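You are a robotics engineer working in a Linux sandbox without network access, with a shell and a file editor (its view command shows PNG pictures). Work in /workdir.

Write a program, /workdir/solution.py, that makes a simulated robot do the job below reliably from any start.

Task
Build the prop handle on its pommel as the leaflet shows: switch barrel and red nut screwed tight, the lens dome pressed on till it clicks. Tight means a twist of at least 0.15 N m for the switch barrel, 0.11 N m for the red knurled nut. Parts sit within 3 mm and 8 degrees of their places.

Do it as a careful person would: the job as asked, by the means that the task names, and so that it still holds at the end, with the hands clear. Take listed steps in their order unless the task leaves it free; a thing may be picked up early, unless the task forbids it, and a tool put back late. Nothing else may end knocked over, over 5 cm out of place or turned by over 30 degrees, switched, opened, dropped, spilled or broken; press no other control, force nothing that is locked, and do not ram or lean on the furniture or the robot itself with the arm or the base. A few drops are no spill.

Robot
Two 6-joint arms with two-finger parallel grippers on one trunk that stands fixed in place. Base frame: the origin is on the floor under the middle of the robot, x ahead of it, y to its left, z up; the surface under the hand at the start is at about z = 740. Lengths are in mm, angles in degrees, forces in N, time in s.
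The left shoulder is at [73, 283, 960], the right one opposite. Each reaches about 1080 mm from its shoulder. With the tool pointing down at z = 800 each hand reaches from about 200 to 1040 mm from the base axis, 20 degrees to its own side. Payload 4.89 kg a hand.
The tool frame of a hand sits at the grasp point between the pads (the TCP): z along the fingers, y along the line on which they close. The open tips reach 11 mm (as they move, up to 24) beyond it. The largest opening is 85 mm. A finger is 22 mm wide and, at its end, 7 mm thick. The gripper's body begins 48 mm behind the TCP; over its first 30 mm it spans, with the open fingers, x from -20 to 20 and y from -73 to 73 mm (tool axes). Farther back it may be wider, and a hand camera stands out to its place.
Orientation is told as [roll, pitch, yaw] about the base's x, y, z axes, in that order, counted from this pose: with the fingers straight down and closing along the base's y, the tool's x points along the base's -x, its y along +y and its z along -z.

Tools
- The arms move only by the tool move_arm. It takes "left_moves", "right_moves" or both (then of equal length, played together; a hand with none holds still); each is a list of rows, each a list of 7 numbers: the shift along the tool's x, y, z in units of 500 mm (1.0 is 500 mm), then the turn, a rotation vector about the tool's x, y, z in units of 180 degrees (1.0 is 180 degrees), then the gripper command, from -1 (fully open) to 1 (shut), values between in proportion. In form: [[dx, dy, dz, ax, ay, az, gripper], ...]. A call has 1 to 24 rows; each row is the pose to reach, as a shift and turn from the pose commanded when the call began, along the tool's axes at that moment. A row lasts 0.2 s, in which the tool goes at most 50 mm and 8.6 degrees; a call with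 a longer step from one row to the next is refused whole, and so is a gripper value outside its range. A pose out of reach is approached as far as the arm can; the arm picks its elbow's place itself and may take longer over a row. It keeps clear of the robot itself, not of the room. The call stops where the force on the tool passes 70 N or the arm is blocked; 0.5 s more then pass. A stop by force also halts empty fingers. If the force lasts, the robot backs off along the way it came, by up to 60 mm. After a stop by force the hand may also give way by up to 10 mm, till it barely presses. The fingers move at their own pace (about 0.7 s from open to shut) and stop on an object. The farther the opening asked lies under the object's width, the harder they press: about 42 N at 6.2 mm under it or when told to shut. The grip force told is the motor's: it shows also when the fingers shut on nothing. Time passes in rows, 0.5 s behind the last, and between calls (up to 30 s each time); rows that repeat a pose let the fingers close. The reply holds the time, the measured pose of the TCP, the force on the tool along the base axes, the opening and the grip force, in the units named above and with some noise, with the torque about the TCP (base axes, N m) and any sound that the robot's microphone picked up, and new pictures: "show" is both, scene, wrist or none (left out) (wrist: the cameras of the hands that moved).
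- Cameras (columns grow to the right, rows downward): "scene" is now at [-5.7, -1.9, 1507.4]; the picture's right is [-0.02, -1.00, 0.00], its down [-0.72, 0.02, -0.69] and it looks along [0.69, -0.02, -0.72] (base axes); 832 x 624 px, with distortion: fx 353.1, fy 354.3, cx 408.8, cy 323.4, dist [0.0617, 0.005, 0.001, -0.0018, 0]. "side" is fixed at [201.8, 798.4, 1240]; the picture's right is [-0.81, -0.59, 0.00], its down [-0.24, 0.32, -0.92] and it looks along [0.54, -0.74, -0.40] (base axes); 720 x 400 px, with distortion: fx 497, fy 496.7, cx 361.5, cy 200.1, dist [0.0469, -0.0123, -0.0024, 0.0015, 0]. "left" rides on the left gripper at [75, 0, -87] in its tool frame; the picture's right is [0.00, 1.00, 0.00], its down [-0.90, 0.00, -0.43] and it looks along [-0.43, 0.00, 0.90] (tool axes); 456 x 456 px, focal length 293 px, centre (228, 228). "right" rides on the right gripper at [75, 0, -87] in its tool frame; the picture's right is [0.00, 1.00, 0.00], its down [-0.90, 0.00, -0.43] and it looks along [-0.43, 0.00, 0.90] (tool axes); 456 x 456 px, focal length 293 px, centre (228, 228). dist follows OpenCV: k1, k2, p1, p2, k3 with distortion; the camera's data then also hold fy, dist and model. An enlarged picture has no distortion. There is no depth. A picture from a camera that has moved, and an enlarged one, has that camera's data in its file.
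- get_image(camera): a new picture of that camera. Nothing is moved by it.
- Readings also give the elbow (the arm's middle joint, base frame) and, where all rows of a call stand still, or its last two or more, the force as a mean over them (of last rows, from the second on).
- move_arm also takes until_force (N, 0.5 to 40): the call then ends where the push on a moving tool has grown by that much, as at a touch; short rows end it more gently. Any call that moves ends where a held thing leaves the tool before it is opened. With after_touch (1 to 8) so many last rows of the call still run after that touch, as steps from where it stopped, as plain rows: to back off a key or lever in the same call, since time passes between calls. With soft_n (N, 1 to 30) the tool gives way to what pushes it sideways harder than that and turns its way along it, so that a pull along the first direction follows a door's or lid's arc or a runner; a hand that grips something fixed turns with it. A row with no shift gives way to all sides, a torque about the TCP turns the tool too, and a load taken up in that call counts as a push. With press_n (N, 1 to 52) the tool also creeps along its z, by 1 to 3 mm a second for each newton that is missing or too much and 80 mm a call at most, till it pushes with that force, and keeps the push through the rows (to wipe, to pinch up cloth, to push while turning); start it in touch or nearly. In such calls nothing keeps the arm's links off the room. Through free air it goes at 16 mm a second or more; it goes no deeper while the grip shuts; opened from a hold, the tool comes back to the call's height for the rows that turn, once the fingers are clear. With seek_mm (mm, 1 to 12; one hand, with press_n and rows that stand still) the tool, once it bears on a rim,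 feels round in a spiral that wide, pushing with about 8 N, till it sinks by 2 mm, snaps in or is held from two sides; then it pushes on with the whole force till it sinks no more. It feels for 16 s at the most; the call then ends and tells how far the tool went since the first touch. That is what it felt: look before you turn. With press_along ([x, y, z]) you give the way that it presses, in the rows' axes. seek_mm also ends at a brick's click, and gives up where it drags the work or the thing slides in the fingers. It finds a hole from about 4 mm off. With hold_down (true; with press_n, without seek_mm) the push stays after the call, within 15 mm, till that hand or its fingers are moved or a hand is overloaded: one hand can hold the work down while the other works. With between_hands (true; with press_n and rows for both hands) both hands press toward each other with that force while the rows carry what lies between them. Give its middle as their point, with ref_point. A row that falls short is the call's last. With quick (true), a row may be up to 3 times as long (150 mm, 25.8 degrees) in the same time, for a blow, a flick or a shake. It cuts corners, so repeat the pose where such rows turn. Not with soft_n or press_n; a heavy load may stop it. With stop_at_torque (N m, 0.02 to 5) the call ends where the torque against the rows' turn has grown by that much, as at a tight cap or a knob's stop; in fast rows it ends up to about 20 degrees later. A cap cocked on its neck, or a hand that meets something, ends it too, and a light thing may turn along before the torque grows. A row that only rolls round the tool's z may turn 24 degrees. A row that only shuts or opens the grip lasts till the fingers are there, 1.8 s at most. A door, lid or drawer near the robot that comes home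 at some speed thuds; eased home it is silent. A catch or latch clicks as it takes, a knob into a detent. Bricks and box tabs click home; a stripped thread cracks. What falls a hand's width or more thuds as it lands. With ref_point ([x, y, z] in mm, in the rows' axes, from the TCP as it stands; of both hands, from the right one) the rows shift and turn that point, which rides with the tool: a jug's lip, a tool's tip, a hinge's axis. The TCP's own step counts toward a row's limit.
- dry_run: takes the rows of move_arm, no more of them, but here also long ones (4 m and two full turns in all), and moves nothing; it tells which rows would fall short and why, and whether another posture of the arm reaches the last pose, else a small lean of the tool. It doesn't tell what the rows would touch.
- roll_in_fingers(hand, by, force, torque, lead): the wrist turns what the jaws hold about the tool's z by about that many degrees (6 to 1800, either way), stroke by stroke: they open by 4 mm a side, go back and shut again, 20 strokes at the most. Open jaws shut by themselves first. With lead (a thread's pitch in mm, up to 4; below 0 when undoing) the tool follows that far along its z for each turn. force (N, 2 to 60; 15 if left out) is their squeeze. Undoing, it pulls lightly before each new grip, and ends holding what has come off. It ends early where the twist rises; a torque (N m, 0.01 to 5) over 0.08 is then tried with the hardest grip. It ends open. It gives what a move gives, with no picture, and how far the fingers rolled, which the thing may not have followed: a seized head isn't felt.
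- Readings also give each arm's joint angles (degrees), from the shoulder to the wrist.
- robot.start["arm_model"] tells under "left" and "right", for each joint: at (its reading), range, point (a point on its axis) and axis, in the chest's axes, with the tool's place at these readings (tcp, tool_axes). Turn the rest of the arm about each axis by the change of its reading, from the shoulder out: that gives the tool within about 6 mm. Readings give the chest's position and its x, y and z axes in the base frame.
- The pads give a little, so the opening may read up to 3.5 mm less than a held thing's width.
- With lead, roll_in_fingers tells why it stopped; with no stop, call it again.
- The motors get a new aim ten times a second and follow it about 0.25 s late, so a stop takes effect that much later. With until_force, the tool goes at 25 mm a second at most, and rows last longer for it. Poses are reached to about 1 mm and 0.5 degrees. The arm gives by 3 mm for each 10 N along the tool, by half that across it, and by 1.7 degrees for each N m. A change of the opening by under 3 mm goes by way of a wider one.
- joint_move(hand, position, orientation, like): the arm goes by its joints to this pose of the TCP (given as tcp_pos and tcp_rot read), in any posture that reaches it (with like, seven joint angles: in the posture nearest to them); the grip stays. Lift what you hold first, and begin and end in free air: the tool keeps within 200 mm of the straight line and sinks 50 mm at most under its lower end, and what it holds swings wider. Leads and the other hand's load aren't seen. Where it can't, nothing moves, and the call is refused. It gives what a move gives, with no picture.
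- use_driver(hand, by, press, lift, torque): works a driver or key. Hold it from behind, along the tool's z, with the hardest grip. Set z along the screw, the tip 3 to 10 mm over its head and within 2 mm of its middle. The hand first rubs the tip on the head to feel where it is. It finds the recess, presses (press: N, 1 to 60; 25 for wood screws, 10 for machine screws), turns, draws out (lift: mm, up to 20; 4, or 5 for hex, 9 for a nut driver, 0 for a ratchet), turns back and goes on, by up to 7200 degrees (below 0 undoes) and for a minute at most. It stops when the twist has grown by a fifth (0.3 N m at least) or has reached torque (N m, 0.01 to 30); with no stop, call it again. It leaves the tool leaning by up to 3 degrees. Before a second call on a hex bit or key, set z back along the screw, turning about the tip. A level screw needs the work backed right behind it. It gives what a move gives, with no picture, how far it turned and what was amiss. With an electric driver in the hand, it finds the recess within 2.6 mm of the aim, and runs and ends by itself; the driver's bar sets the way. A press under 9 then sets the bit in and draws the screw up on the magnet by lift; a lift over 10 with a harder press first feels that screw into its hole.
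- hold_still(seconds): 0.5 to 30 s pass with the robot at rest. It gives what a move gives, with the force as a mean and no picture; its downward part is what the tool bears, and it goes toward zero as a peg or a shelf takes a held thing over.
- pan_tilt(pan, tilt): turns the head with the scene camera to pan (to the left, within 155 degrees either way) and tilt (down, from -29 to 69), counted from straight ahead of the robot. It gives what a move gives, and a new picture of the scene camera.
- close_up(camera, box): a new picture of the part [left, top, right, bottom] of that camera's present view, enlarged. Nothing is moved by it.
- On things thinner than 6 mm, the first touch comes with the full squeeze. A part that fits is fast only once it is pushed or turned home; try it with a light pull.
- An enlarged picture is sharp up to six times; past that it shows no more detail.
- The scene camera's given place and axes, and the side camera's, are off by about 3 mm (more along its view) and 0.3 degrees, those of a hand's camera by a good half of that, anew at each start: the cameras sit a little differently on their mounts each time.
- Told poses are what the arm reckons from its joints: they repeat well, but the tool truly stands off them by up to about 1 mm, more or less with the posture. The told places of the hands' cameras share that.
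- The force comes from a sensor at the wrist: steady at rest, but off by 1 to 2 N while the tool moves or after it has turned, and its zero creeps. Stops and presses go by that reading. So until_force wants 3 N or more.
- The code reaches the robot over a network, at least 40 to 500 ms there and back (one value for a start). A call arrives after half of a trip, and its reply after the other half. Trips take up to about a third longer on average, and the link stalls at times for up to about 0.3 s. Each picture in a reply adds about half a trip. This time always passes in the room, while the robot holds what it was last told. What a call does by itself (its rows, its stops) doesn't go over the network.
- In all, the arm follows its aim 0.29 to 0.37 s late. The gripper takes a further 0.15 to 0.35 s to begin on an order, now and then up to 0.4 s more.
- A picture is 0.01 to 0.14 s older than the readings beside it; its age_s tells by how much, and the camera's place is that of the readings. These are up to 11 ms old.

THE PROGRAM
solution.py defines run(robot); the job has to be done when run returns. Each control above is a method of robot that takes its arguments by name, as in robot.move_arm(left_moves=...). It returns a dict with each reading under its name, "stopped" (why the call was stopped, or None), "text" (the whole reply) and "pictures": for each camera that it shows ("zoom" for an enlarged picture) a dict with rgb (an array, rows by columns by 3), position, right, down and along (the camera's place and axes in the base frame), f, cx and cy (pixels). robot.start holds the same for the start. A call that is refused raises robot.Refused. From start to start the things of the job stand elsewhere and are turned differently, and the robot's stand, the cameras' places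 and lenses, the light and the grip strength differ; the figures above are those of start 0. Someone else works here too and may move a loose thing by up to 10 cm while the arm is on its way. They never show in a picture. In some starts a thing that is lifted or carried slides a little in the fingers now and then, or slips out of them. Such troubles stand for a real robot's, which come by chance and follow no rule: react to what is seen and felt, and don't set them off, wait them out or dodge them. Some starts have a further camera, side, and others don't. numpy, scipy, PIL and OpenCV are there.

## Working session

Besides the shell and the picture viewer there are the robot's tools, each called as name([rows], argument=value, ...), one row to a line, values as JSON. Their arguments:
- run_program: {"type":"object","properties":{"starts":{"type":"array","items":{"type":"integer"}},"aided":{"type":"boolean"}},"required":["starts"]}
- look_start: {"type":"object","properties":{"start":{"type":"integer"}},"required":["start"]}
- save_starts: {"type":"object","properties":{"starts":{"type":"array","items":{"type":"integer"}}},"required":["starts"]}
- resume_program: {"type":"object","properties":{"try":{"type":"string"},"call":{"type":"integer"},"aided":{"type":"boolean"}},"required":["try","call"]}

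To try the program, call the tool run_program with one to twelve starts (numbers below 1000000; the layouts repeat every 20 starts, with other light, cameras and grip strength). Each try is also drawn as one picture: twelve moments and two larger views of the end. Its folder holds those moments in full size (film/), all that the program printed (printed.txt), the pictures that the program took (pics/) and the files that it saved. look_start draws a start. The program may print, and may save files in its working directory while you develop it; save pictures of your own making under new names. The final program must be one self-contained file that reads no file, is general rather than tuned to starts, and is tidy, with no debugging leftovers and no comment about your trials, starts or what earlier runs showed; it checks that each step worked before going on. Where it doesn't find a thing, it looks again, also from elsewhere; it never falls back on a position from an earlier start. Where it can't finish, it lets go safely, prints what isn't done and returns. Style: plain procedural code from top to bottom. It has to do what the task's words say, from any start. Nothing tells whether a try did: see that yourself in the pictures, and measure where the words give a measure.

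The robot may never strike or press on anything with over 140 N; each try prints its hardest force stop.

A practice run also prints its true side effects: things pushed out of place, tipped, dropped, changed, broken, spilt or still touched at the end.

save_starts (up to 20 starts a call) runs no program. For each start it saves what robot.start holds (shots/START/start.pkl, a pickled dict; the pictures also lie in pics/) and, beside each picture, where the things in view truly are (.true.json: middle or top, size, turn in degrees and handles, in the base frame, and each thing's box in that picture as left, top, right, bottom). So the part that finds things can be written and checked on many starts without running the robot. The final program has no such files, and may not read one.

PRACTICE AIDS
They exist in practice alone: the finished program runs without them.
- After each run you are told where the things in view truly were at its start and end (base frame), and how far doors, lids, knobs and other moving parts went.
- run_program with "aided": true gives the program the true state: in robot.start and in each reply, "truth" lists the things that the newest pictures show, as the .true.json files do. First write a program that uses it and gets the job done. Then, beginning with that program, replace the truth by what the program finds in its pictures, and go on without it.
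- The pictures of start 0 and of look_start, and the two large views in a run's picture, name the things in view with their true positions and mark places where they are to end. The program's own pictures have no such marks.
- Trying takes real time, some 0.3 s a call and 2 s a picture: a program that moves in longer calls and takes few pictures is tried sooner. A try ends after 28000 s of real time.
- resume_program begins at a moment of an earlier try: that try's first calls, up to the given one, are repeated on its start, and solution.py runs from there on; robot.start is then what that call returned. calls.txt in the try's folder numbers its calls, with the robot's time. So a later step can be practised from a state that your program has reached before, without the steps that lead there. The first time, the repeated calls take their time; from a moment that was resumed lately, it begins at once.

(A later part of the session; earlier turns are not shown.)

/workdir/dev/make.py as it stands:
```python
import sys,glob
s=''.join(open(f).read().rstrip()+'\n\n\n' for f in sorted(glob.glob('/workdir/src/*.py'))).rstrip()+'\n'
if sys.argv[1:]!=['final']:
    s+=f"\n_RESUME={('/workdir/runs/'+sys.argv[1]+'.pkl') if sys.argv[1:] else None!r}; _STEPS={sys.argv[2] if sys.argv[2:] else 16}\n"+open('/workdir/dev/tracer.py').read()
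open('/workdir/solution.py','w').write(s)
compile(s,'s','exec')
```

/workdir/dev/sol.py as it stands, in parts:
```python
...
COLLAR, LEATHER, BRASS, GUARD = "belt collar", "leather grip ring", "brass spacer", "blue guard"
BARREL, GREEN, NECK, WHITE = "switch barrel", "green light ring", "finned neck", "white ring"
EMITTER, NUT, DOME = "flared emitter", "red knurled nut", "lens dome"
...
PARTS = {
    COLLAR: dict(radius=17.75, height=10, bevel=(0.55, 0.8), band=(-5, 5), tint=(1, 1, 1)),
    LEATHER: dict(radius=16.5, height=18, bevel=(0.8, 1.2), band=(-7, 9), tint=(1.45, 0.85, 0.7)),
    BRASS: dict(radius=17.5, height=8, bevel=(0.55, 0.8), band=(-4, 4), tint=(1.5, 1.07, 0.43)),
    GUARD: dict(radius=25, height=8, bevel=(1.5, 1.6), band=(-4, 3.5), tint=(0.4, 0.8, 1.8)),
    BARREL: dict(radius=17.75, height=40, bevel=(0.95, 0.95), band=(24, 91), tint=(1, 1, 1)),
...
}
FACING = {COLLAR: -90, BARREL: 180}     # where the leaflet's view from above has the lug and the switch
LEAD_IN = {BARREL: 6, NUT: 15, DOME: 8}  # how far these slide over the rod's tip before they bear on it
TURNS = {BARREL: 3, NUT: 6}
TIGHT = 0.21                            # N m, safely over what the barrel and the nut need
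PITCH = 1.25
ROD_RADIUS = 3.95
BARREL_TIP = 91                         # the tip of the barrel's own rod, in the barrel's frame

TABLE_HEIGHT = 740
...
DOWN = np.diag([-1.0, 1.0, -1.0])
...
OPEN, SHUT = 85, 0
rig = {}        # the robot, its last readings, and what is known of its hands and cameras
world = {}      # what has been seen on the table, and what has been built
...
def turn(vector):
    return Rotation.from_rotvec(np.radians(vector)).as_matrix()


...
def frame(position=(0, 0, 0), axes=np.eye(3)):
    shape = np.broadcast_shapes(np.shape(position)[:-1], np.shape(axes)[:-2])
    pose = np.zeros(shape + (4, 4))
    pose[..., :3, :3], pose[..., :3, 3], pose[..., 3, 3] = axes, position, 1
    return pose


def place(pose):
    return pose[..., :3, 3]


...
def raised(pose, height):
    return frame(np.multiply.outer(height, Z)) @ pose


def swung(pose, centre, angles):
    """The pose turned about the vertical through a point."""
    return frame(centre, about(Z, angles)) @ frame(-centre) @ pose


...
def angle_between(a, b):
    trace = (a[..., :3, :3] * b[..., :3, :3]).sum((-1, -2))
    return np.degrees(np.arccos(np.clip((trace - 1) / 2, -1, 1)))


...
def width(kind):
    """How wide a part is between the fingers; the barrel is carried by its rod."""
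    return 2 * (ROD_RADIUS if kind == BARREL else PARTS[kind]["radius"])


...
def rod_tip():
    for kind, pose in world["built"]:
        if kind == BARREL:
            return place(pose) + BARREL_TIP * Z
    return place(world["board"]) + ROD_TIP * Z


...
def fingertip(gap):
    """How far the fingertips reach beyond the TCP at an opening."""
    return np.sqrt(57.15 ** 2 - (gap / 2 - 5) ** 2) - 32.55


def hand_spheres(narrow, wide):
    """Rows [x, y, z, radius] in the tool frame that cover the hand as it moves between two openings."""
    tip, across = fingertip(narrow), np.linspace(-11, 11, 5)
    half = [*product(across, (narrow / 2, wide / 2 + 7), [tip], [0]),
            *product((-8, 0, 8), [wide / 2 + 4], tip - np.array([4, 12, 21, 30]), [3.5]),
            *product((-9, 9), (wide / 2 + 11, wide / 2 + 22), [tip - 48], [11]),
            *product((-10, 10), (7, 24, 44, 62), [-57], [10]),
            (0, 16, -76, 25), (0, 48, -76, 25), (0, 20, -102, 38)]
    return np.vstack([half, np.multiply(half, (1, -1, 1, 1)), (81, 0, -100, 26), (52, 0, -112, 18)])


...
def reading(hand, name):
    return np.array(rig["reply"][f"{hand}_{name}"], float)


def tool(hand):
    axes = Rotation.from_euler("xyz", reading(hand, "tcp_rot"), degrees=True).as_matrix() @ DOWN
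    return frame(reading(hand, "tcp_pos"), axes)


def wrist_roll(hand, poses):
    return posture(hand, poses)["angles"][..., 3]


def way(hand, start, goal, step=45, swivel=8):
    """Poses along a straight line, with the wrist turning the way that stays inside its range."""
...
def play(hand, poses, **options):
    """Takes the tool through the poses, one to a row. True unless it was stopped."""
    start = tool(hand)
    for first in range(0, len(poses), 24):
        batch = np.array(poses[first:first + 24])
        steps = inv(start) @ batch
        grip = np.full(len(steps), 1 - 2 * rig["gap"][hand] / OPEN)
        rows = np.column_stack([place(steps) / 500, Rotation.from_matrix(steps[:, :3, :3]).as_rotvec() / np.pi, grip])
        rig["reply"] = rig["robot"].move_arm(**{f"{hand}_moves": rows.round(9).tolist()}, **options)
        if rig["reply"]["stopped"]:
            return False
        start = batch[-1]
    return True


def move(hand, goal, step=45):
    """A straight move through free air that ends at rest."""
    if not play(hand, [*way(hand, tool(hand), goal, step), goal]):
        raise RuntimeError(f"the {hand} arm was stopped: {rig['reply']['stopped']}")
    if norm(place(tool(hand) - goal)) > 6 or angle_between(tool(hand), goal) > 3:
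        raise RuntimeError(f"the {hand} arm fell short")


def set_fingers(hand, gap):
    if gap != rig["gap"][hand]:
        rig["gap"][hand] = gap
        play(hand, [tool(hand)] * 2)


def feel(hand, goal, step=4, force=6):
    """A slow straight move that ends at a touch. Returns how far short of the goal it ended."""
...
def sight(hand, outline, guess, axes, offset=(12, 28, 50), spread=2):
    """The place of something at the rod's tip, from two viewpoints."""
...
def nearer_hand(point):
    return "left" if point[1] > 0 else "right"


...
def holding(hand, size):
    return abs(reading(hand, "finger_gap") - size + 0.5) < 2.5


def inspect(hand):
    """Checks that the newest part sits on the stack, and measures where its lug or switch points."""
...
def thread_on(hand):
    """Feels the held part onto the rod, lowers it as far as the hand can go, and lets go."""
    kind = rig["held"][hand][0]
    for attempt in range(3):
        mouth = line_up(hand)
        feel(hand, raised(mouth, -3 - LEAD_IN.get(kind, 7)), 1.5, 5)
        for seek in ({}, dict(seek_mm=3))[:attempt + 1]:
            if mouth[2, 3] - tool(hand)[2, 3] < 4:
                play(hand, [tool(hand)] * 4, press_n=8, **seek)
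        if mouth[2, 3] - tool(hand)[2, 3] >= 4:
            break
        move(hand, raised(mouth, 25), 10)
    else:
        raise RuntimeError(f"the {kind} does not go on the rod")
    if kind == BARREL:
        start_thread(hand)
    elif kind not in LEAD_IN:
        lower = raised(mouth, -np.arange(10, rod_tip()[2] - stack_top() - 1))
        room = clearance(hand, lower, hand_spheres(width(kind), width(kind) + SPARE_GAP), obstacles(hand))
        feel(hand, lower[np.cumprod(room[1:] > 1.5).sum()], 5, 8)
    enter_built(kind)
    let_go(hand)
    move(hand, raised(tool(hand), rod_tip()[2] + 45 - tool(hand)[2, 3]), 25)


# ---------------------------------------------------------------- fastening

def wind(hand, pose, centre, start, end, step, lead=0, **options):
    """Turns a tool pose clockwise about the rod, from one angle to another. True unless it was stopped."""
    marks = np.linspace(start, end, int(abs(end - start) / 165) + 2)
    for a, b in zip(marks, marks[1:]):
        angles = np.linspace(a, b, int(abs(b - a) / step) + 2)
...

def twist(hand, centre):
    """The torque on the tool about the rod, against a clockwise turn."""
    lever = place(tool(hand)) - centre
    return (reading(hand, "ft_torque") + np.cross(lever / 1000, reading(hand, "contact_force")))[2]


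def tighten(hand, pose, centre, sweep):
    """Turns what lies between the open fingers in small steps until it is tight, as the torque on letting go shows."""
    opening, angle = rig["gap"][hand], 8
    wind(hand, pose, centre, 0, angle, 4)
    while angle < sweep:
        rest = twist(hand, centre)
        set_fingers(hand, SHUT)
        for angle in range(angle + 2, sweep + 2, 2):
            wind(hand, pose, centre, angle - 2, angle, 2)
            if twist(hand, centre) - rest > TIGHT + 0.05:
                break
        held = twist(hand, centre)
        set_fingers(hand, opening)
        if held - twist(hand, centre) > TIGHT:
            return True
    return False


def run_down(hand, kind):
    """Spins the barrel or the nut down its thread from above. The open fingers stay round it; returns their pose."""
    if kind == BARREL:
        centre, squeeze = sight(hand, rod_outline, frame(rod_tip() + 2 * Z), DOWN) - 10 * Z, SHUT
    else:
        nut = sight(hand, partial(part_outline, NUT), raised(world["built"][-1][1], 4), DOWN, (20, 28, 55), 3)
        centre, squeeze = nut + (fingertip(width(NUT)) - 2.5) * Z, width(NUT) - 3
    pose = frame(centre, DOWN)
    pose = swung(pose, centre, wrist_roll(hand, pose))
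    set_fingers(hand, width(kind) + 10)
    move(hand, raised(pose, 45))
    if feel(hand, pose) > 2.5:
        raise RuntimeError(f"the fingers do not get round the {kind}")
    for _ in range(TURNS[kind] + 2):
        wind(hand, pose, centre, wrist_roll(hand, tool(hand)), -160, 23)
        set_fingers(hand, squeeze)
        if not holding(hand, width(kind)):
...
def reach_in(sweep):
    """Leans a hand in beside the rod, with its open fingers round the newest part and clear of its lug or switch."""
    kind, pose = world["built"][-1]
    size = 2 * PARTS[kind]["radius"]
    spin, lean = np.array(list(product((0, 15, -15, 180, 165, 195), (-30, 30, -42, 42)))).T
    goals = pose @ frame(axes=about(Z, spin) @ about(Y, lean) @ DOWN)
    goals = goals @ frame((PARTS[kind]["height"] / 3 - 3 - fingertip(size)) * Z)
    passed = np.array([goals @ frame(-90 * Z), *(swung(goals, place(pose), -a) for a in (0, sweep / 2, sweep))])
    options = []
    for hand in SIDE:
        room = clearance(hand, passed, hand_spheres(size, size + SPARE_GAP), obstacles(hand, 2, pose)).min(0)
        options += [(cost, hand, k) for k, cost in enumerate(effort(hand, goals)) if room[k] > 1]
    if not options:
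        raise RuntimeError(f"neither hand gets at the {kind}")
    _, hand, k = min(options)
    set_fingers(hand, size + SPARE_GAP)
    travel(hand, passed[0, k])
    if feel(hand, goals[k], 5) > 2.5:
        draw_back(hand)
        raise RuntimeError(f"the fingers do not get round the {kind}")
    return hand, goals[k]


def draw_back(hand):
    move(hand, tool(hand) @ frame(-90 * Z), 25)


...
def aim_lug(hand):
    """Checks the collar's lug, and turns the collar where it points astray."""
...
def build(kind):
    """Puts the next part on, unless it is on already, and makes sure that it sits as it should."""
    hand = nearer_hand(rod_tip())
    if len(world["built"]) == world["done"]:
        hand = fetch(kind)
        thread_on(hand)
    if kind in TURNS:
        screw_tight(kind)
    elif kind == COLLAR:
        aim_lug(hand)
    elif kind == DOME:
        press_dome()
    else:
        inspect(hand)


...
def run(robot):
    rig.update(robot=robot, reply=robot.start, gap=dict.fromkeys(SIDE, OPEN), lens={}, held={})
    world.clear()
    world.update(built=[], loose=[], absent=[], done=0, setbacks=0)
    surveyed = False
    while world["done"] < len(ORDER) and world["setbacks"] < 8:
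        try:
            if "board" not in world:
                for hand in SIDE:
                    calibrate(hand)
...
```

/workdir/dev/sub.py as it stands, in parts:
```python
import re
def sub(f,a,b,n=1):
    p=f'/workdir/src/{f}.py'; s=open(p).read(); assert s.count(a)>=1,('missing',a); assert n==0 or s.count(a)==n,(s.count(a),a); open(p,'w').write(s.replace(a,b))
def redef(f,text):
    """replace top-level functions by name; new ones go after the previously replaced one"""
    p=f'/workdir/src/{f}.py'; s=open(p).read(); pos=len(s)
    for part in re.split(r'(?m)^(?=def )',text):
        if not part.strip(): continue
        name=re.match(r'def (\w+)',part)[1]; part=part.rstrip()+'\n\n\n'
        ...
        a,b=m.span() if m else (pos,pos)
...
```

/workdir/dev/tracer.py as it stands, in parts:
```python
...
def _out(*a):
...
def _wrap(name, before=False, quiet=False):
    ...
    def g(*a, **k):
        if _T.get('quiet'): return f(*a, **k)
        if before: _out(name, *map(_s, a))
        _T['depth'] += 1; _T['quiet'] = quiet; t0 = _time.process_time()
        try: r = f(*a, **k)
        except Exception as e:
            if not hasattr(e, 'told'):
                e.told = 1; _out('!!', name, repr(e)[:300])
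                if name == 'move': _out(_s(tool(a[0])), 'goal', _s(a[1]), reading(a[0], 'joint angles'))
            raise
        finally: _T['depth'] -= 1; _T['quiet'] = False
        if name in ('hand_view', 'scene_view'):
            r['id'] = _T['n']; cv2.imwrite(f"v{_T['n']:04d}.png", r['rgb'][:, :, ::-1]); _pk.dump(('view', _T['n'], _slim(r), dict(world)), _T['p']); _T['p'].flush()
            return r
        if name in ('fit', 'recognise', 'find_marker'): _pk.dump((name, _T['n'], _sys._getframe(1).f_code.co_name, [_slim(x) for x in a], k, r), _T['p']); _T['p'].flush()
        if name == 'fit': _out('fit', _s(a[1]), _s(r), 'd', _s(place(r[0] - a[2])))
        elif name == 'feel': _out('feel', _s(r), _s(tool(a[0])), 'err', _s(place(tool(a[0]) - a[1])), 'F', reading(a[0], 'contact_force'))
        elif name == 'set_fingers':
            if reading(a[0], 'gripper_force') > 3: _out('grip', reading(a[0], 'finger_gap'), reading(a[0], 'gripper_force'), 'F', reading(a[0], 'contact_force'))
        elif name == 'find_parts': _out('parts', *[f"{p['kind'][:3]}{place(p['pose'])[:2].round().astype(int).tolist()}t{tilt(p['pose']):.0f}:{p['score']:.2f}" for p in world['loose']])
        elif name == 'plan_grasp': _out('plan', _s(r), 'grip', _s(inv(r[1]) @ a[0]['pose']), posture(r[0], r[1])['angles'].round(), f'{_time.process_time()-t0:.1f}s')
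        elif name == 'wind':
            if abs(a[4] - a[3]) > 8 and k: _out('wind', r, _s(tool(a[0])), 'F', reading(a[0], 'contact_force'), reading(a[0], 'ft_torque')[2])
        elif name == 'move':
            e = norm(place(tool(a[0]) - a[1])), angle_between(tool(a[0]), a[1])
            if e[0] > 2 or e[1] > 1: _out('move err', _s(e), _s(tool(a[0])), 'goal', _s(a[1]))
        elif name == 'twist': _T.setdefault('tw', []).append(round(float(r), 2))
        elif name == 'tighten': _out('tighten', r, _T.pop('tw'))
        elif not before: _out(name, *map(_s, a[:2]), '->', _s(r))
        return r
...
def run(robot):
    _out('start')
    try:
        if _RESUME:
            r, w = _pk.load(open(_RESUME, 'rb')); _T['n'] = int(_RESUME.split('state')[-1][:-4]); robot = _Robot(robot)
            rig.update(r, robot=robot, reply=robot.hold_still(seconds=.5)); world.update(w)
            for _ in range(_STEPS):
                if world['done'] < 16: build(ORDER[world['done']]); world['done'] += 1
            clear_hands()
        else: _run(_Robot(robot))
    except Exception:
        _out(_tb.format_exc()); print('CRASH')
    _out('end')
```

```bash
cd /workdir && awk '$1<=80' runs/012_start6/trace.txt | cut -c1-420 | grep -v 'feel\|grip\|look_in'
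```

```text
   0    0.0  start
   1    0.0  fit (#None) (<-1.4 0.7 -0.6 t0.0 y0> 0.89) d [-1.37  0.69 -0.55]
   3    2.7  fit (#None) (<-1.4 0.7 -0.5 t0.0 y0> 0.90) d [-1.39  0.66 -0.54]
   4    2.7  fit (#None) (<-0.5 -1.0 -1.4 t0.1 y-0> 0.92) d [-0.46 -0.99 -1.44]
   6    5.9  fit (#None) (<-0.5 -1.0 -1.4 t0.1 y0> 0.94) d [-0.47 -0.98 -1.44]
  10    7.5  fit (#10) (<631.9 43.4 743.5 t0.5 y0> 0.81) d [-2.09 -0.64  3.5 ]
  14   13.8  fit (#12 #14) (<637.7 47.3 898.5 t0.0 y0> 0.58) d [ 5.76  3.91 -4.2 ]
  14   13.8  clear_hands
  15   17.4  survey
  19   18.6   fit (#19) (<632.0 43.3 743.5 t0.5 y-0> 0.79) d [-5.72 -3.93  4.24]
  19   18.6   fit (#19) (<836.7 -89.3 739.3 t0.0 y8> 0.66) d [14.02 13.42  0.  ]
  19   18.6   fit (#19) (<836.7 -89.3 739.3 t0.0 y8> 0.66) d [ 14.02 -36.57   0.  ]
  19   18.6   fit (#19) (<823.5 0.7 739.3 t0.0 y8> 0.92) d [0.82 3.43 0.  ]
  19   18.6   fit (#19) (<815.9 51.9 739.3 t0.0 y8> 0.30) d [-6.78  4.62  0.  ]
  19   18.6   fit (#19) (<804.7 127.9 739.3 t0.0 y8> 0.28) d [-17.99  30.61   0.  ]
  19   18.6   fit (#19) (<798.7 168.5 739.3 t0.0 y8> 0.48) d [-23.98  21.21   0.  ]
  19   18.6   fit (#19) (<798.7 168.5 739.3 t0.0 y8> 0.48) d [-23.97 -28.78   0.  ]
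  19   18.6   parts bra[720, 256]t0:0.89 bra[484, 176]t0:0.86 red[489, -310]t0:0.83 lea[645, 447]t0:0.81 whi[542, -312]t0:0.81 lea[701, 319]t0:0.80 lea[578, 156]t0:0.79 lea[624, 220]t0:0.78 bel[486, 402]t0:0.77 len[461, 122]t15:0.76 fla[729, 119]t0:0.74 blu[738, -315]t23:0.66 bra[749, 0]t22:0.65 gre[748, -77]t24:0.65 swi[498, -11]t0:0.64 fin[449, 65]t30:0.53
  19   18.6  state
  19   18.6  build belt collar
  19   18.6   pick (belt collar <486.4 401.6 755.3 t0.0 y-168> 0.77)
  22   37.2    recognise #22 belt collar -> (<485.9 401.4 755.3 t0.0 y-168> 0.73)
  22   37.2    recognise #22 belt collar -> (<485.9 401.4 755.3 t0.0 y-168> 0.73)
  22   37.2    recognise #22 flared emitter -> (<488.5 402.8 739.9 t0.0 y-78> 0.23)
  22   37.2    recognise #22 finned neck -> (<484.6 401.1 757.3 t0.0 y-34> 0.45)
  22   37.2    recognise #22 white ring -> (<486.8 401.6 754.3 t0.0 y-78> 0.23)
  26   46.8   thread_on left
  26   46.8    line_up left
  31   53.2     fit (#29 #31) (<637.4 47.6 899.0 t0.0 y-0> 0.69) d [-0.3   0.3   0.45]
  32   53.2      fit (#32) (<663.9 56.9 927.9 t6.2 y-89> 0.62) d [-0.17 -0.67  1.29]
  32   53.2      fit (#32) (<663.8 56.8 928.0 t6.2 y-90> 0.64) d [-0.18 -0.76  1.4 ]
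  38   66.4   inspect left
  40   69.9    fit (#40) (<636.2 48.3 782.3 t0.5 y-90> 0.65) d [-1.45  1.05  2.95]
  40   69.9    find_marker #40 belt collar -> (<636.2 48.3 782.3 t0.5 y-90> 0.86)
  40   69.9  state
  43   75.2    recognise #43 brass spacer -> (<649.3 450.0 743.3 t0.0 y-55> 0.60)
  47   83.6   thread_on left
  47   83.6    line_up left
  51   88.1     fit (#49 #51) (<637.5 47.2 898.9 t0.0 y-0> 0.54) d [-0.16 -0.04  0.43]
  52   88.1      fit (#52) (<638.9 17.9 928.8 t6.0 y-140> 0.60) d [-0.23  0.07  1.02]
  52   88.1      fit (#52) (<638.8 17.9 928.9 t6.0 y-140> 0.60) d [-0.25  0.07  1.05]
  58  101.5   inspect left
  60  103.1    fit (#60) (<636.6 47.5 795.4 t0.2 y-0> 0.53) d [-1.08  0.2   2.05]
  60  103.1  state
  60  103.1  build brass spacer
  60  103.1   pick (brass spacer <719.9 256.1 754.3 t0.0 y-82> 0.89)
  63  107.5    recognise #63 brass spacer -> (<731.7 254.0 754.1 t65.5 y93> 0.01)
  63  107.5    recognise #63 brass spacer -> (<733.3 289.6 767.5 t65.6 y-87> 0.01)
  63  107.5    !! pick RuntimeError('the brass spacer is not where it was seen')
  63  107.5  clear_hands
  64  111.4  survey
  68  112.6   fit (#68) (<631.8 43.3 743.8 t0.5 y-0> 0.80) d [-5.83 -3.94  4.46]
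  68  112.6   parts bra[659, 263]t0:0.86 bra[484, 175]t0:0.86 red[489, -310]t0:0.82 whi[542, -312]t0:0.80 lea[701, 319]t0:0.80 lea[578, 156]t0:0.79 lea[624, 220]t0:0.79 len[461, 122]t15:0.76 fla[729, 119]t0:0.74 blu[738, -315]t23:0.66 bra[749, 0]t22:0.65 gre[748, -77]t24:0.64 swi[498, -11]t0:0.64 fin[449, 65]t29:0.52
  68  112.6  state
  68  112.6  build brass spacer
  68  112.6   pick (brass spacer <658.9 263.3 754.3 t0.0 y-56> 0.86)
  70  123.4    recognise #70 brass spacer -> (<659.6 263.4 754.3 t0.0 y-76> 0.63)
  70  123.4    recognise #70 brass spacer -> (<659.6 263.4 754.3 t0.0 y-76> 0.63)
  74  131.7   thread_on left
  74  131.7    line_up left
  78  135.4     fit (#76 #78) (<637.5 47.3 899.0 t0.0 y0> 0.62) d [-0.13  0.01  0.51]
  79  135.4      fit (#79) (<645.0 18.4 922.7 t5.5 y-100> 0.74) d [ 0.06 -0.    0.22]
  79  135.4      fit (#79) (<645.0 18.4 922.7 t5.4 y-100> 0.74) d [ 0.04 -0.    0.23]
```

```bash
cd /workdir/dev && python - <<'E'
from sub import *
sub('a_base','''FACING = {COLLAR: -90, BARREL: 180}     # where the leaflet's view from above has the lug and the switch
LEAD_IN = {BARREL: 6, NUT: 15, DOME: 8}  # how far these slide over the rod's tip before they bear on it
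TURNS = {BARREL: 3, NUT: 6}
TIGHT = 0.21                            # N m, safely over what the barrel and the nut need
PITCH = 1.25
ROD_RADIUS = 3.95
BARREL_TIP = 91                         # the tip of the barrel's own rod, in the barrel's frame
''','''FACING = {COLLAR: -90, BARREL: 155}      # the lug's and the switch's way as they go on, to end as on the leaflet
LEAD_IN = {BARREL: 6, NUT: 15, DOME: 8}  # how far these slide over the rod's tip before they bear on it
STROKES = {BARREL: 4, NUT: 8}            # strokes of the wrist that take these down their whole thread
TIGHT = {BARREL: 0.15, NUT: 0.11}        # N m, the least twist that counts as tight
FIRM = 0.26                              # N m, the twist aimed at
PITCH = 1.25
ROD_RADIUS = 3.95
BARREL_TIP = 91                          # the tip of the barrel's own rod, in the barrel's frame
''')
sub('c_motion','''            (0, 16, -76, 25), (0, 48, -76, 25), (0, 20, -102, 38)]
    return np.vstack([half, np.multiply(half, (1, -1, 1, 1)), (81, 0, -100, 26), (52, 0, -112, 18)])''',
'''            (0, 16, -76, 25), (0, 48, -76, 25), (0, 20, -102, 38)]
    fittings = [(81, 0, -100, 26), (52, 0, -112, 18), (-40, 0, -152, 10), *product([-43], (-9, 9), (-91, -110), [16])]
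    return np.vstack([half, np.multiply(half, (1, -1, 1, 1)), fittings])''')
sub('c_motion','''        if rig["reply"]["stopped"]:
            return False
        start = batch[-1]''','''        rig["heard"] += rig["reply"]["text"].partition("heard:")[2].partition("\\n")[0]
        if rig["reply"]["stopped"]:
            return False
        start = batch[-1]''')
redef('c_motion','''
def move(hand, goal, step=45):
    """A straight move through free air that ends at rest. A hand that meets something goes back."""
    start = tool(hand)
    for _ in range(3):
        if not play(hand, [*way(hand, tool(hand), goal, step), goal]):
            raise RuntimeError(f"the {hand} arm was stopped: {rig['reply']['stopped']}")
        if norm(reading(hand, "contact_force")) > 16:
            play(hand, way(hand, tool(hand), start, 20))
            raise RuntimeError(f"the {hand} hand has met something")
        if norm(place(tool(hand) - goal)) < 4 and angle_between(tool(hand), goal) < 2:
            return
    raise RuntimeError(f"the {hand} arm fell short")
''')
redef('f_fasten','''
def twist(hand, centre):
    """The torque on the tool about the rod, against a clockwise turn."""
    lever = place(tool(hand)) - centre
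    return (reading(hand, "ft_torque") + np.cross(lever / 1000, reading(hand, "contact_force")))[2]

def steady_twist(hand, centre):
    readings = []
    for _ in range(3):
        rig["reply"] = rig["robot"].hold_still(seconds=0.5)
        readings.append(twist(hand, centre))
    return np.mean(readings)

def tighten(hand, kind, pose, centre, sweep):
    """Turns the part between the open fingers in small steps until it is tight, as the torque on letting go shows."""
    opening, angle = rig["gap"][hand], 6
    wind(hand, pose, centre, 0, angle, 4)
    rest = steady_twist(hand, centre)
    while angle < sweep:
        set_fingers(hand, SHUT)
        for angle in range(angle + 2, sweep + 2, 2):
            wind(hand, pose, centre, angle - 2, angle, 2)
            if twist(hand, centre) - rest > FIRM:
                break
        held = steady_twist(hand, centre)
        set_fingers(hand, opening)
        rest = steady_twist(hand, centre)
        if held - rest > TIGHT[kind] + 0.05:
            return True
    return False

def run_down(hand, kind):
    """Spins the barrel or the nut down its thread from above, with a hold that slips once the part is seated.

    The open fingers stay round it; returns their pose.
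    """
    if kind == BARREL:
        seat, over, squeeze = rod_tip(), -10, SHUT
        seen = sight(hand, rod_outline, frame(seat + 2 * Z), DOWN)
    else:
        seat, over, squeeze = place(world["built"][-1][1]), fingertip(width(NUT)) - 2.5, width(NUT) - 3
        seen = sight(hand, partial(part_outline, NUT), frame(seat + 4 * Z), DOWN, (20, 28, 55), 3)
    excess = max(seen[2] - seat[2], 0)
    strokes = min(int(excess / PITCH * 360 / 320 + 1.6), STROKES[kind])
    pose = frame(seen + over * Z, DOWN)
    pose = swung(pose, seen, wrist_roll(hand, pose))
    set_fingers(hand, width(kind) + 10)
    move(hand, raised(pose, 45))
    if feel(hand, pose) > 2.5:
        raise RuntimeError(f"the fingers do not get round the {kind}")
    for _ in range(strokes):
        wind(hand, pose, seen, wrist_roll(hand, tool(hand)), -160, 23)
        set_fingers(hand, squeeze)
        if not holding(hand, width(kind)):
            raise RuntimeError(f"the fingers have lost the {kind}")
        wind(hand, pose, seen, -160, 160, 18, excess / strokes)
        pose = raised(pose, -excess / strokes)
        held = twist(hand, seen)
        set_fingers(hand, width(kind) + 10)
        if held - twist(hand, seen) > TIGHT[kind]:
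            break
    wind(hand, pose, seen, wrist_roll(hand, tool(hand)), 0, 23)
    return pose

def wind(hand, pose, centre, start, end, step, drop=0, **options):
    """Turns a tool pose clockwise about the rod, from one angle to another, sinking by so much on the way."""
    marks = np.linspace(0, 1, int(abs(end - start) / 165) + 2)
    for a, b in zip(marks, marks[1:]):
        share = np.linspace(a, b, int(abs((b - a) * (end - start)) / step) + 2)
        if not play(hand, raised(swung(pose, centre, share * (start - end) - start), -share * drop), **options):
            raise RuntimeError(f"the {hand} wrist was stopped: {rig['reply']['stopped']}")

def screw_tight(kind):
    for _ in range(4):
        hand = nearer_hand(rod_tip())
        pose = run_down(hand, kind)
        tight = kind == NUT and tighten(hand, kind, pose, place(pose), 60)
        move(hand, raised(tool(hand), 50), 25)
        seated = inspect(hand)
        if kind == BARREL:
            hand, pose = reach_in(46)
            tight = tighten(hand, kind, pose, place(seated), 46)
            draw_back(hand)
        if tight:
            return
    raise RuntimeError(f"the {kind} does not get tight")

def press_dome(hand):
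    """Presses on the dome with the shut fingertips, harder each time, until it clicks."""
    guess = raised(world["built"][-1][1], 2)
    middle = sight(hand, partial(part_outline, DOME), guess, DOWN, (16, 28, 55))
    touch = frame(middle + (PARTS[DOME]["height"] / 2 + fingertip(SHUT)) * Z, DOWN)
    set_fingers(hand, SHUT)
    move(hand, raised(touch, 8), 15)
    feel(hand, raised(touch, -4), 1.5, 5)
    for force in (20, 30, 40, 50):
        if not clicked():
            play(hand, [tool(hand)] * 6, press_n=force)
    move(hand, raised(touch, 50), 15)
    if not clicked():
        raise RuntimeError("the lens dome did not click")

def clicked():
    return "snap" in rig["heard"] or "click" in rig["heard"]
''')
sub('f_fasten','''    passed = np.array([goals @ frame(-90 * Z), *(swung(goals, place(pose), -a) for a in (0, sweep / 2, sweep))])
''','''    passed = np.array([swung(goals, place(pose), -angle) @ frame(-back * Z)
                       for back, angle in product((DRAW_BACK, 0), (0, sweep / 2, sweep))])
''')
sub('f_fasten','frame(-90 * Z), 25)','frame(-DRAW_BACK * Z), 25)')
sub('f_fasten','''fastening

def wind''','''fastening

DRAW_BACK = 70      # how far the fingers draw back from the stack, along their length


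def wind''')
sub('e_handle','''    kind = rig["held"][hand][0]
    for attempt in range(3):''','''    kind, rig["heard"] = rig["held"][hand][0], ""
    for attempt in range(3):''')
sub('g_run','''    if kind in TURNS:
        screw_tight(kind)
    elif kind == COLLAR:
        aim_lug(hand)
    elif kind == DOME:
        press_dome()
    else:
''','''    if kind == DOME and not clicked():
        press_dome(hand)
    if kind in TIGHT:
        screw_tight(kind)
    elif kind == COLLAR:
        aim_lug(hand)
    else:
''')
sub('g_run','lens={}, held={})','lens={}, held={}, heard="")')
p='tracer.py'; s=open(p).read()
s=s.replace("if abs(a[4] - a[3]) > 8 and k:","if a[4] - a[3] > 8 and (k or len(a) > 6):")
s=s.replace("rig.update(r, robot=robot,","r.setdefault('heard', ''); rig.update(r, robot=robot,")
s=s.replace("elif name == 'plan_grasp': _out(","elif name == 'plan_grasp' and r: _out(")
open(p,'w').write(s)
E
cd .. && cat dev/t7.py; python dev/make.py final; cp solution.py dev/sol.py; time python dev/t7.py 0 2 4 6 7 8 9 12 17 19 | cut -c1-200
```

```text
from dv import *
from t1 import stitch
from lib0 import rough_holder
def fake(hand,T):
    rig['reply'][hand+'_tcp_pos']=place(T); rig['reply'][hand+'_tcp_rot']=Rotation.from_matrix(T[:3,:3]@DOWN).as_euler('xyz',degrees=True); rig['reply'][hand+'_finger_gap']=50
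def setup(s):
    f=f'/tmp/world{s}.pkl'
    if not os.path.exists(f):
        sh=[c for _,_,c in shots(f'010_start{s}')]; c=stitch(sh[1:-2]); H=wood_spot(sh[0])
        H0=np.array([round((H[0]-637)/50)*50+637.5,round((H[1]+2)/50)*50-2,740])
        v=make_view(c['rgb'],told_camera(c),c['f'],(c['cx'],c['cy']))
        T,sc=fit(board_outline,[v],frame(H),(10,10,4,.3,.3,1.5),rounds=5,tries=120)
        world.clear(); world.update(board=frame(H0,about(Z,yaw(T))),built=[],loose=[],absent=[],setbacks=0); v['camera']=world['board']@inv(T)@v['camera']
        E=lines(leaflet_corners()*(.4,1,.4),4)
        L,ls=best_of([fit(lambda e:E,[v],frame(H0+[185,y,0]),[20,25,0,0,0,5],rounds=5) for y in range(-150,151,50)]); world['leaflet']=L
        find_parts(v,ORDER); pickle.dump(world,open(f,'wb'))
    world.clear(); world.update(pickle.load(open(f,'rb')))
    rig.update(reply={},held={})
    for h in SIDE: fake(h,parking(h))
if __name__=='__main__':
  for s in map(int,sys.argv[1:]):
    setup(s); print('start',s,place(world['board']),[(p['kind'],place(p['pose']).round().tolist(),round(float(p['score']),2)) for p in world['loose'][16:]])
    for kind in ORDER:
        for rep in range(2):
            part=sightings_of(kind)[0]; t0=time.time()
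            try:
                hand,goal,direct=plan_grasp(part); dt=time.time()-t0
                fake(other(hand),parking(other(hand))); r1=route(hand,goal@LOOKOUT)
                grip=inv(goal)@part['pose']; fake(hand,raised(goal,45)); forget(part); rig['held'][hand]=(kind,grip,goal)
                rel=plan_release(hand,kind,grip,rod_places(kind) if direct else spare_places(kind))
                r2=route(hand,viewpoints(rel[:3,:3],beside(kind,grip))[0] if direct else raised(rel,45)); rig['held'].clear(); fake(hand,raised(rel,50))
            except (RuntimeError,TypeError) as e: print('   FAIL',kind,e,place(part['pose']),tilt(part['pose'])); forget(part); rig['held'].clear(); break
            if tilt(grip)<179 or not direct or dt>1: print('  ',kind,hand,direct,'part',place(part['pose']).round(),round(tilt(part['pose'])),'lean',round(np.degrees(np.arctan2(grip[0,2],-grip[2,2]))),place(grip).round(1),posture(hand,goal)['angles'].round(),posture(hand,rel)['angles'].round(),len(r1),len(r2),'%.1fs'%dt)
            if direct: break
            world['loose'].append(dict(kind=kind,pose=raised(rel@grip,-4),score=2,stood=True))
        enter_built(kind)
start 0 [787.5  -2.  740. ] []
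   belt collar left True part [606. 354. 751.] 20 lean 12 [-3.   0.  19.7] [ 6.  9.  3. 28.] [ -18.    4.  -11. -108.] 1 2 0.1s
   blue guard right True part [1037. -242.  744.] 0 lean -24 [ 8.9  0.  19.4] [ 2. 24.  2. -5.] [ 19.  24.   4. -10.] 1 2 0.2s
   green light ring right True part [888. -94. 754.] 41 lean -48 [ 3.   0.  21.5] [  7.   6.  19. -10.] [ 15.  45.  18. -17.] 1 2 0.6s
start 2 [687.5 -52.  740. ] [('belt collar', [851.0, -232.0, 758.0], 0.38)]
   white ring right True part [ 689. -115.  755.] 0 lean -12 [ 0.   0.  23.3] [ 11.   6.  10. -60.] [ 16.   7.  10. -53.] 2 2 1.3s
start 4 [ 687.5 -102.   740. ] [('belt collar', [805.0, -262.0, 751.0], 0.35)]
   switch barrel right False part [ 823. -260.  762.] 75 lean -72 [39.9  0.  32.4] [ 4. -3. -5.  4.] [ -4.  40.  66. -48.] 1 2 0.1s
   white ring right True part [ 676. -169.  755.] 0 lean -12 [-0.   0.  23.3] [  7.   9.   8. -41.] [ 13.  10.   7. -36.] 2 2 1.1s
start 6 [637.5  48.  740. ] []
   brass spacer left True part [748.   1. 750.] 22 lean -12 [ 3.   0.  20.7] [-21. -10.  -3. -20.] [-22.  12.   3. -12.] 1 2 0.0s
start 7 [737.5  48.  740. ] []
   leather grip ring left True part [631. 109. 760.] 0 lean 12 [-0.2  0.  17.9] [-14. -10.  -7. -35.] [-16. -10.  -7. -36.] 2 2 0.1s
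   green light ring right True part [ 553. -283.  754.] 39 lean 12 [ 3.  -0.  21.5] [  6.  26. -11.  49.] [22. -6. 11. 61.] 2 2 0.1s
   FAIL flared emitter cannot unpack non-iterable NoneType object [839.56  77.03 760.07] 138.97787515195728
start 8 [737.5  -2.  740. ] [('finned neck', [845.0, 35.0, 756.0], 0.33)]
   brass spacer right True part [837. -29. 754.] 43 lean -36 [ 6.  -0.  21.7] [ 12.  -7.  18. -11.] [ 18.  34.  13. -18.] 1 2 0.4s
   switch barrel right False part [866.  36. 765.] 60 lean -72 [39.9  0.  32.4] [19. 15.  7. 15.] [ 40.  67. -38.  15.] 1 3 0.1s
   red knurled nut right True part [678. -17. 757.] 0 lean -12 [ 0.   0.  22.7] [23. 12. -1.  4.] [22. 12. -0.  2.] 2 2 0.0s
start 9 [ 637.5 -102.   740. ] [('belt collar', [739.0, 224.0, 756.0], 0.48)]
   FAIL belt collar cannot unpack non-iterable NoneType object [ 789.16 -481.16  757.72] 89.49513538956462
   lens dome right True part [ 722. -217.  764.] 52 lean 24 [-1.1 -0.  17.7] [ 10.  26. -12.  24.] [ 13. -22.   9.  22.] 2 2 0.1s
start 12 [737.5  48.  740. ] []
   brass spacer left True part [731. 414. 752.] 31 lean -12 [ 3.  -0.  20.7] [ 19.  -4. -19. -57.] [-21.  10.   6. -30.] 1 1 0.0s
   blue guard right True part [849. -81. 751.] 18 lean -12 [-0.1  0.  18.5] [ 12.  -6.   7. -19.] [ 24.  12.   3. -15.] 1 2 0.0s
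start 17 [737.5  48.  740. ] [('belt collar', [785.0, 32.0, 767.0], 0.33)]
   brass spacer left True part [556. 320. 753.] 38 lean 12 [-0.   0.  21.7] [ 5. 25. -2.  1.] [-18. -12.  -2.  -8.] 1 1 0.0s
   leather grip ring left True part [848. 318. 755.] 26 lean -12 [ 0.2  0.  17.9] [  1. -14.   4. -13.] [-19.  12.   2.  -9.] 1 1 0.0s
   flared emitter right True part [823.  29. 760.] 0 lean 12 [-0.8  0.  22.2] [18. -5. 11. 67.] [22. -4. 11. 71.] 1 2 0.1s
start 19 [687.5  48.  740. ] []
   brass spacer right True part [505. -20. 751.] 26 lean 24 [ 0.   0.  20.7] [ 35.  -0. -13.  -2.] [ 23. -21.  13.  30.] 1 2 0.1s
   switch barrel right False part [ 471. -262.  758.] 89 lean 72 [-39.9   0.   26.7] [ 12.  15. -13.   9.] [ 11. -45.  64.  42.] 1 2 0.0s
   white ring right True part [ 610. -324.  750.] 25 lean -12 [ 3.   0.  21.3] [-11.  -3.  13.  78.] [29.  9. -8. 39.] 1 2 0.0s
   lens dome right True part [692. -11. 760.] 0 lean -12 [-4.  -0.  20.2] [ 19.   6.  10. -60.] [ 23.   7.  10. -56.] 2 2 1.3s
real	0m37.985s
user	0m37.488s
sys	0m0.396s
```

```bash
cd /workdir && python dev/make.py && df -h /workdir | tail -1 && du -sh runs/012_start6
```

```text
/dev/vda        252G  2.8G   79G   4% /
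114M	runs/012_start6
```

run_program(starts=[20,28])

```text
start 20: the program ran to its end; ended at 119 s after 112 calls; force stops 0; side effects: none; picture: runs/015_start20/film.png
truly, at the start (base frame, mm): belt collar middle [596.0, 353.0, 752.0], turned 157.0 degrees; leather grip ring middle [753.0, 337.0, 760.0], turned -173.0 degrees; brass spacer middle [737.0, 406.0, 744.0], turned -115.0 degrees; leather grip ring middle [650.0, 279.0, 760.0], turned -19.0 degrees; brass spacer middle [581.0, -76.0, 744.0], turned 135.0 degrees; leather grip ring middle [858.0, 320.0, 760.0], turned -61.0 degrees; brass spacer middle [742.0, 158.0, 755.0], turned -19.0 degrees; leather grip ring middle [574.0, 110.0, 749.0], turned 132.0 degrees; blue guard middle [1041.0, -242.0, 744.0], turned 141.0 degrees; green light ring middle [892.0, -94.0, 754.0], turned -80.0 degrees; finned neck middle [707.0, -21.0, 758.0], turned 75.0 degrees; white ring middle [706.0, -124.0, 755.0], turned -89.0 degrees; flared emitter middle [823.0, -274.0, 760.0], turned -107.0 degrees; switch barrel middle [642.0, -217.0, 806.0], turned 34.0 degrees; red knurled nut middle [639.0, -332.0, 757.0], turned 45.0 degrees; green lens dome middle [849.0, -155.0, 759.0], turned -7.0 degrees
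truly, at the end (base frame, mm): belt collar middle [596.0, 353.0, 752.0], turned 157.0 degrees; leather grip ring middle [753.0, 337.0, 760.0], turned -173.0 degrees; brass spacer middle [737.0, 406.0, 744.0], turned -115.0 degrees; leather grip ring middle [650.0, 279.0, 760.0], turned -19.0 degrees; brass spacer middle [581.0, -76.0, 744.0], turned 135.0 degrees; leather grip ring middle [858.0, 320.0, 760.0], turned -61.0 degrees; brass spacer middle [742.0, 158.0, 755.0], turned -19.0 degrees; leather grip ring middle [574.0, 110.0, 749.0], turned 132.0 degrees; blue guard middle [1041.0, -242.0, 744.0], turned 141.0 degrees; green light ring middle [892.0, -94.0, 754.0], turned -80.0 degrees; finned neck middle [707.0, -21.0, 758.0], turned 75.0 degrees; white ring middle [706.0, -124.0, 755.0], turned -89.0 degrees; flared emitter middle [823.0, -274.0, 760.0], turned -107.0 degrees; switch barrel middle [642.0, -217.0, 806.0], turned 34.0 degrees; red knurled nut middle [639.0, -332.0, 757.0], turned 45.0 degrees; green lens dome middle [849.0, -155.0, 759.0], turned -7.0 degrees
At the belt collar: the rod's tip is not in sight.
At the belt collar: the rod's tip is not in sight.
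At the belt collar: the rod's tip is not in sight.
At the belt collar: the rod's tip is not in sight.
At the belt collar: the rod's tip is not in sight.
At the belt collar: the rod's tip is not in sight.
At the belt collar: the rod's tip is not in sight.
At the belt collar: the rod's tip is not in sight.
Not done: belt collar, leather grip ring, brass spacer, leather grip ring, brass spacer, leather grip ring, brass spacer, leather grip ring, blue guard, switch barrel, green light ring, finned neck, white ring, flared emitter, red knurled nut, lens dome.

start 28: the program ran to its end; ended at 4042 s after 2578 calls; force stops 0; side effects: none; picture: runs/015_start28/film.png
truly, at the start (base frame, mm): belt collar middle [920.0, 298.0, 745.0], turned -148.0 degrees; leather grip ring middle [813.0, 173.0, 760.0], turned -4.0 degrees; brass spacer middle [841.0, -30.0, 754.0], turned 63.0 degrees; leather grip ring middle [539.0, 250.0, 749.0], turned 132.0 degrees; brass spacer middle [669.0, 415.0, 744.0], turned -116.0 degrees; leather grip ring middle [656.0, 309.0, 760.0], turned -166.0 degrees; brass spacer middle [663.0, 95.0, 755.0], turned 134.0 degrees; leather grip ring middle [755.0, -77.0, 760.0], turned -80.0 degrees; blue guard middle [538.0, -138.0, 750.0], turned 39.0 degrees; green light ring middle [610.0, -165.0, 755.0], turned 154.0 degrees; finned neck middle [713.0, -259.0, 758.0], turned 101.0 degrees; white ring middle [670.0, -339.0, 755.0], turned -9.0 degrees; flared emitter middle [786.0, -287.0, 760.0], turned -78.0 degrees; switch barrel middle [899.0, 34.0, 782.0], turned 70.0 degrees; red knurled nut middle [678.0, -17.0, 757.0], turned -104.0 degrees; green lens dome middle [614.0, -269.0, 759.0], turned -155.0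 degrees
truly, at the end (base frame, mm): belt collar middle [738.0, -8.0, 780.0], turned -96.0 degrees; leather grip ring middle [738.0, -2.0, 820.0], turned -27.0 degrees; brass spacer middle [737.0, -2.0, 859.0], turned 49.0 degrees; leather grip ring middle [739.0, -2.0, 872.0], turned 90.0 degrees; brass spacer middle [737.0, -2.0, 833.0], turned -173.0 degrees; leather grip ring middle [738.0, -2.0, 846.0], turned 143.0 degrees; brass spacer middle [739.0, -2.0, 807.0], turned 108.0 degrees; leather grip ring middle [738.0, -2.0, 794.0], turned -81.0 degrees; blue guard middle [737.0, -1.0, 885.0], turned 9.0 degrees; green light ring middle [739.0, -1.0, 933.0], turned 126.0 degrees; finned neck middle [739.0, -1.0, 944.0], turned 83.0 degrees; white ring middle [738.0, -1.0, 955.0], turned -19.0 degrees; flared emitter middle [738.0, -1.0, 968.0], turned -92.0 degrees; switch barrel middle [737.0, -1.0, 944.0], turned -126.0 degrees; red knurled nut middle [738.0, -2.0, 983.0], turned -176.0 degrees; green lens dome middle [613.0, -268.0, 759.0], turned -155.0 degrees
At the belt collar: the rod's tip is not in sight.
At the red knurled nut: the red knurled nut does not get tight.
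At the red knurled nut: the red knurled nut does not get tight.
At the red knurled nut: the red knurled nut does not get tight.
At the red knurled nut: the red knurled nut does not get tight.
At the red knurled nut: the red knurled nut does not get tight.
At the red knurled nut: the red knurled nut does not get tight.
At the red knurled nut: the red knurled nut does not get tight.
At the red knurled nut: the red knurled nut does not get tight.
Not done: red knurled nut, lens dome.
```

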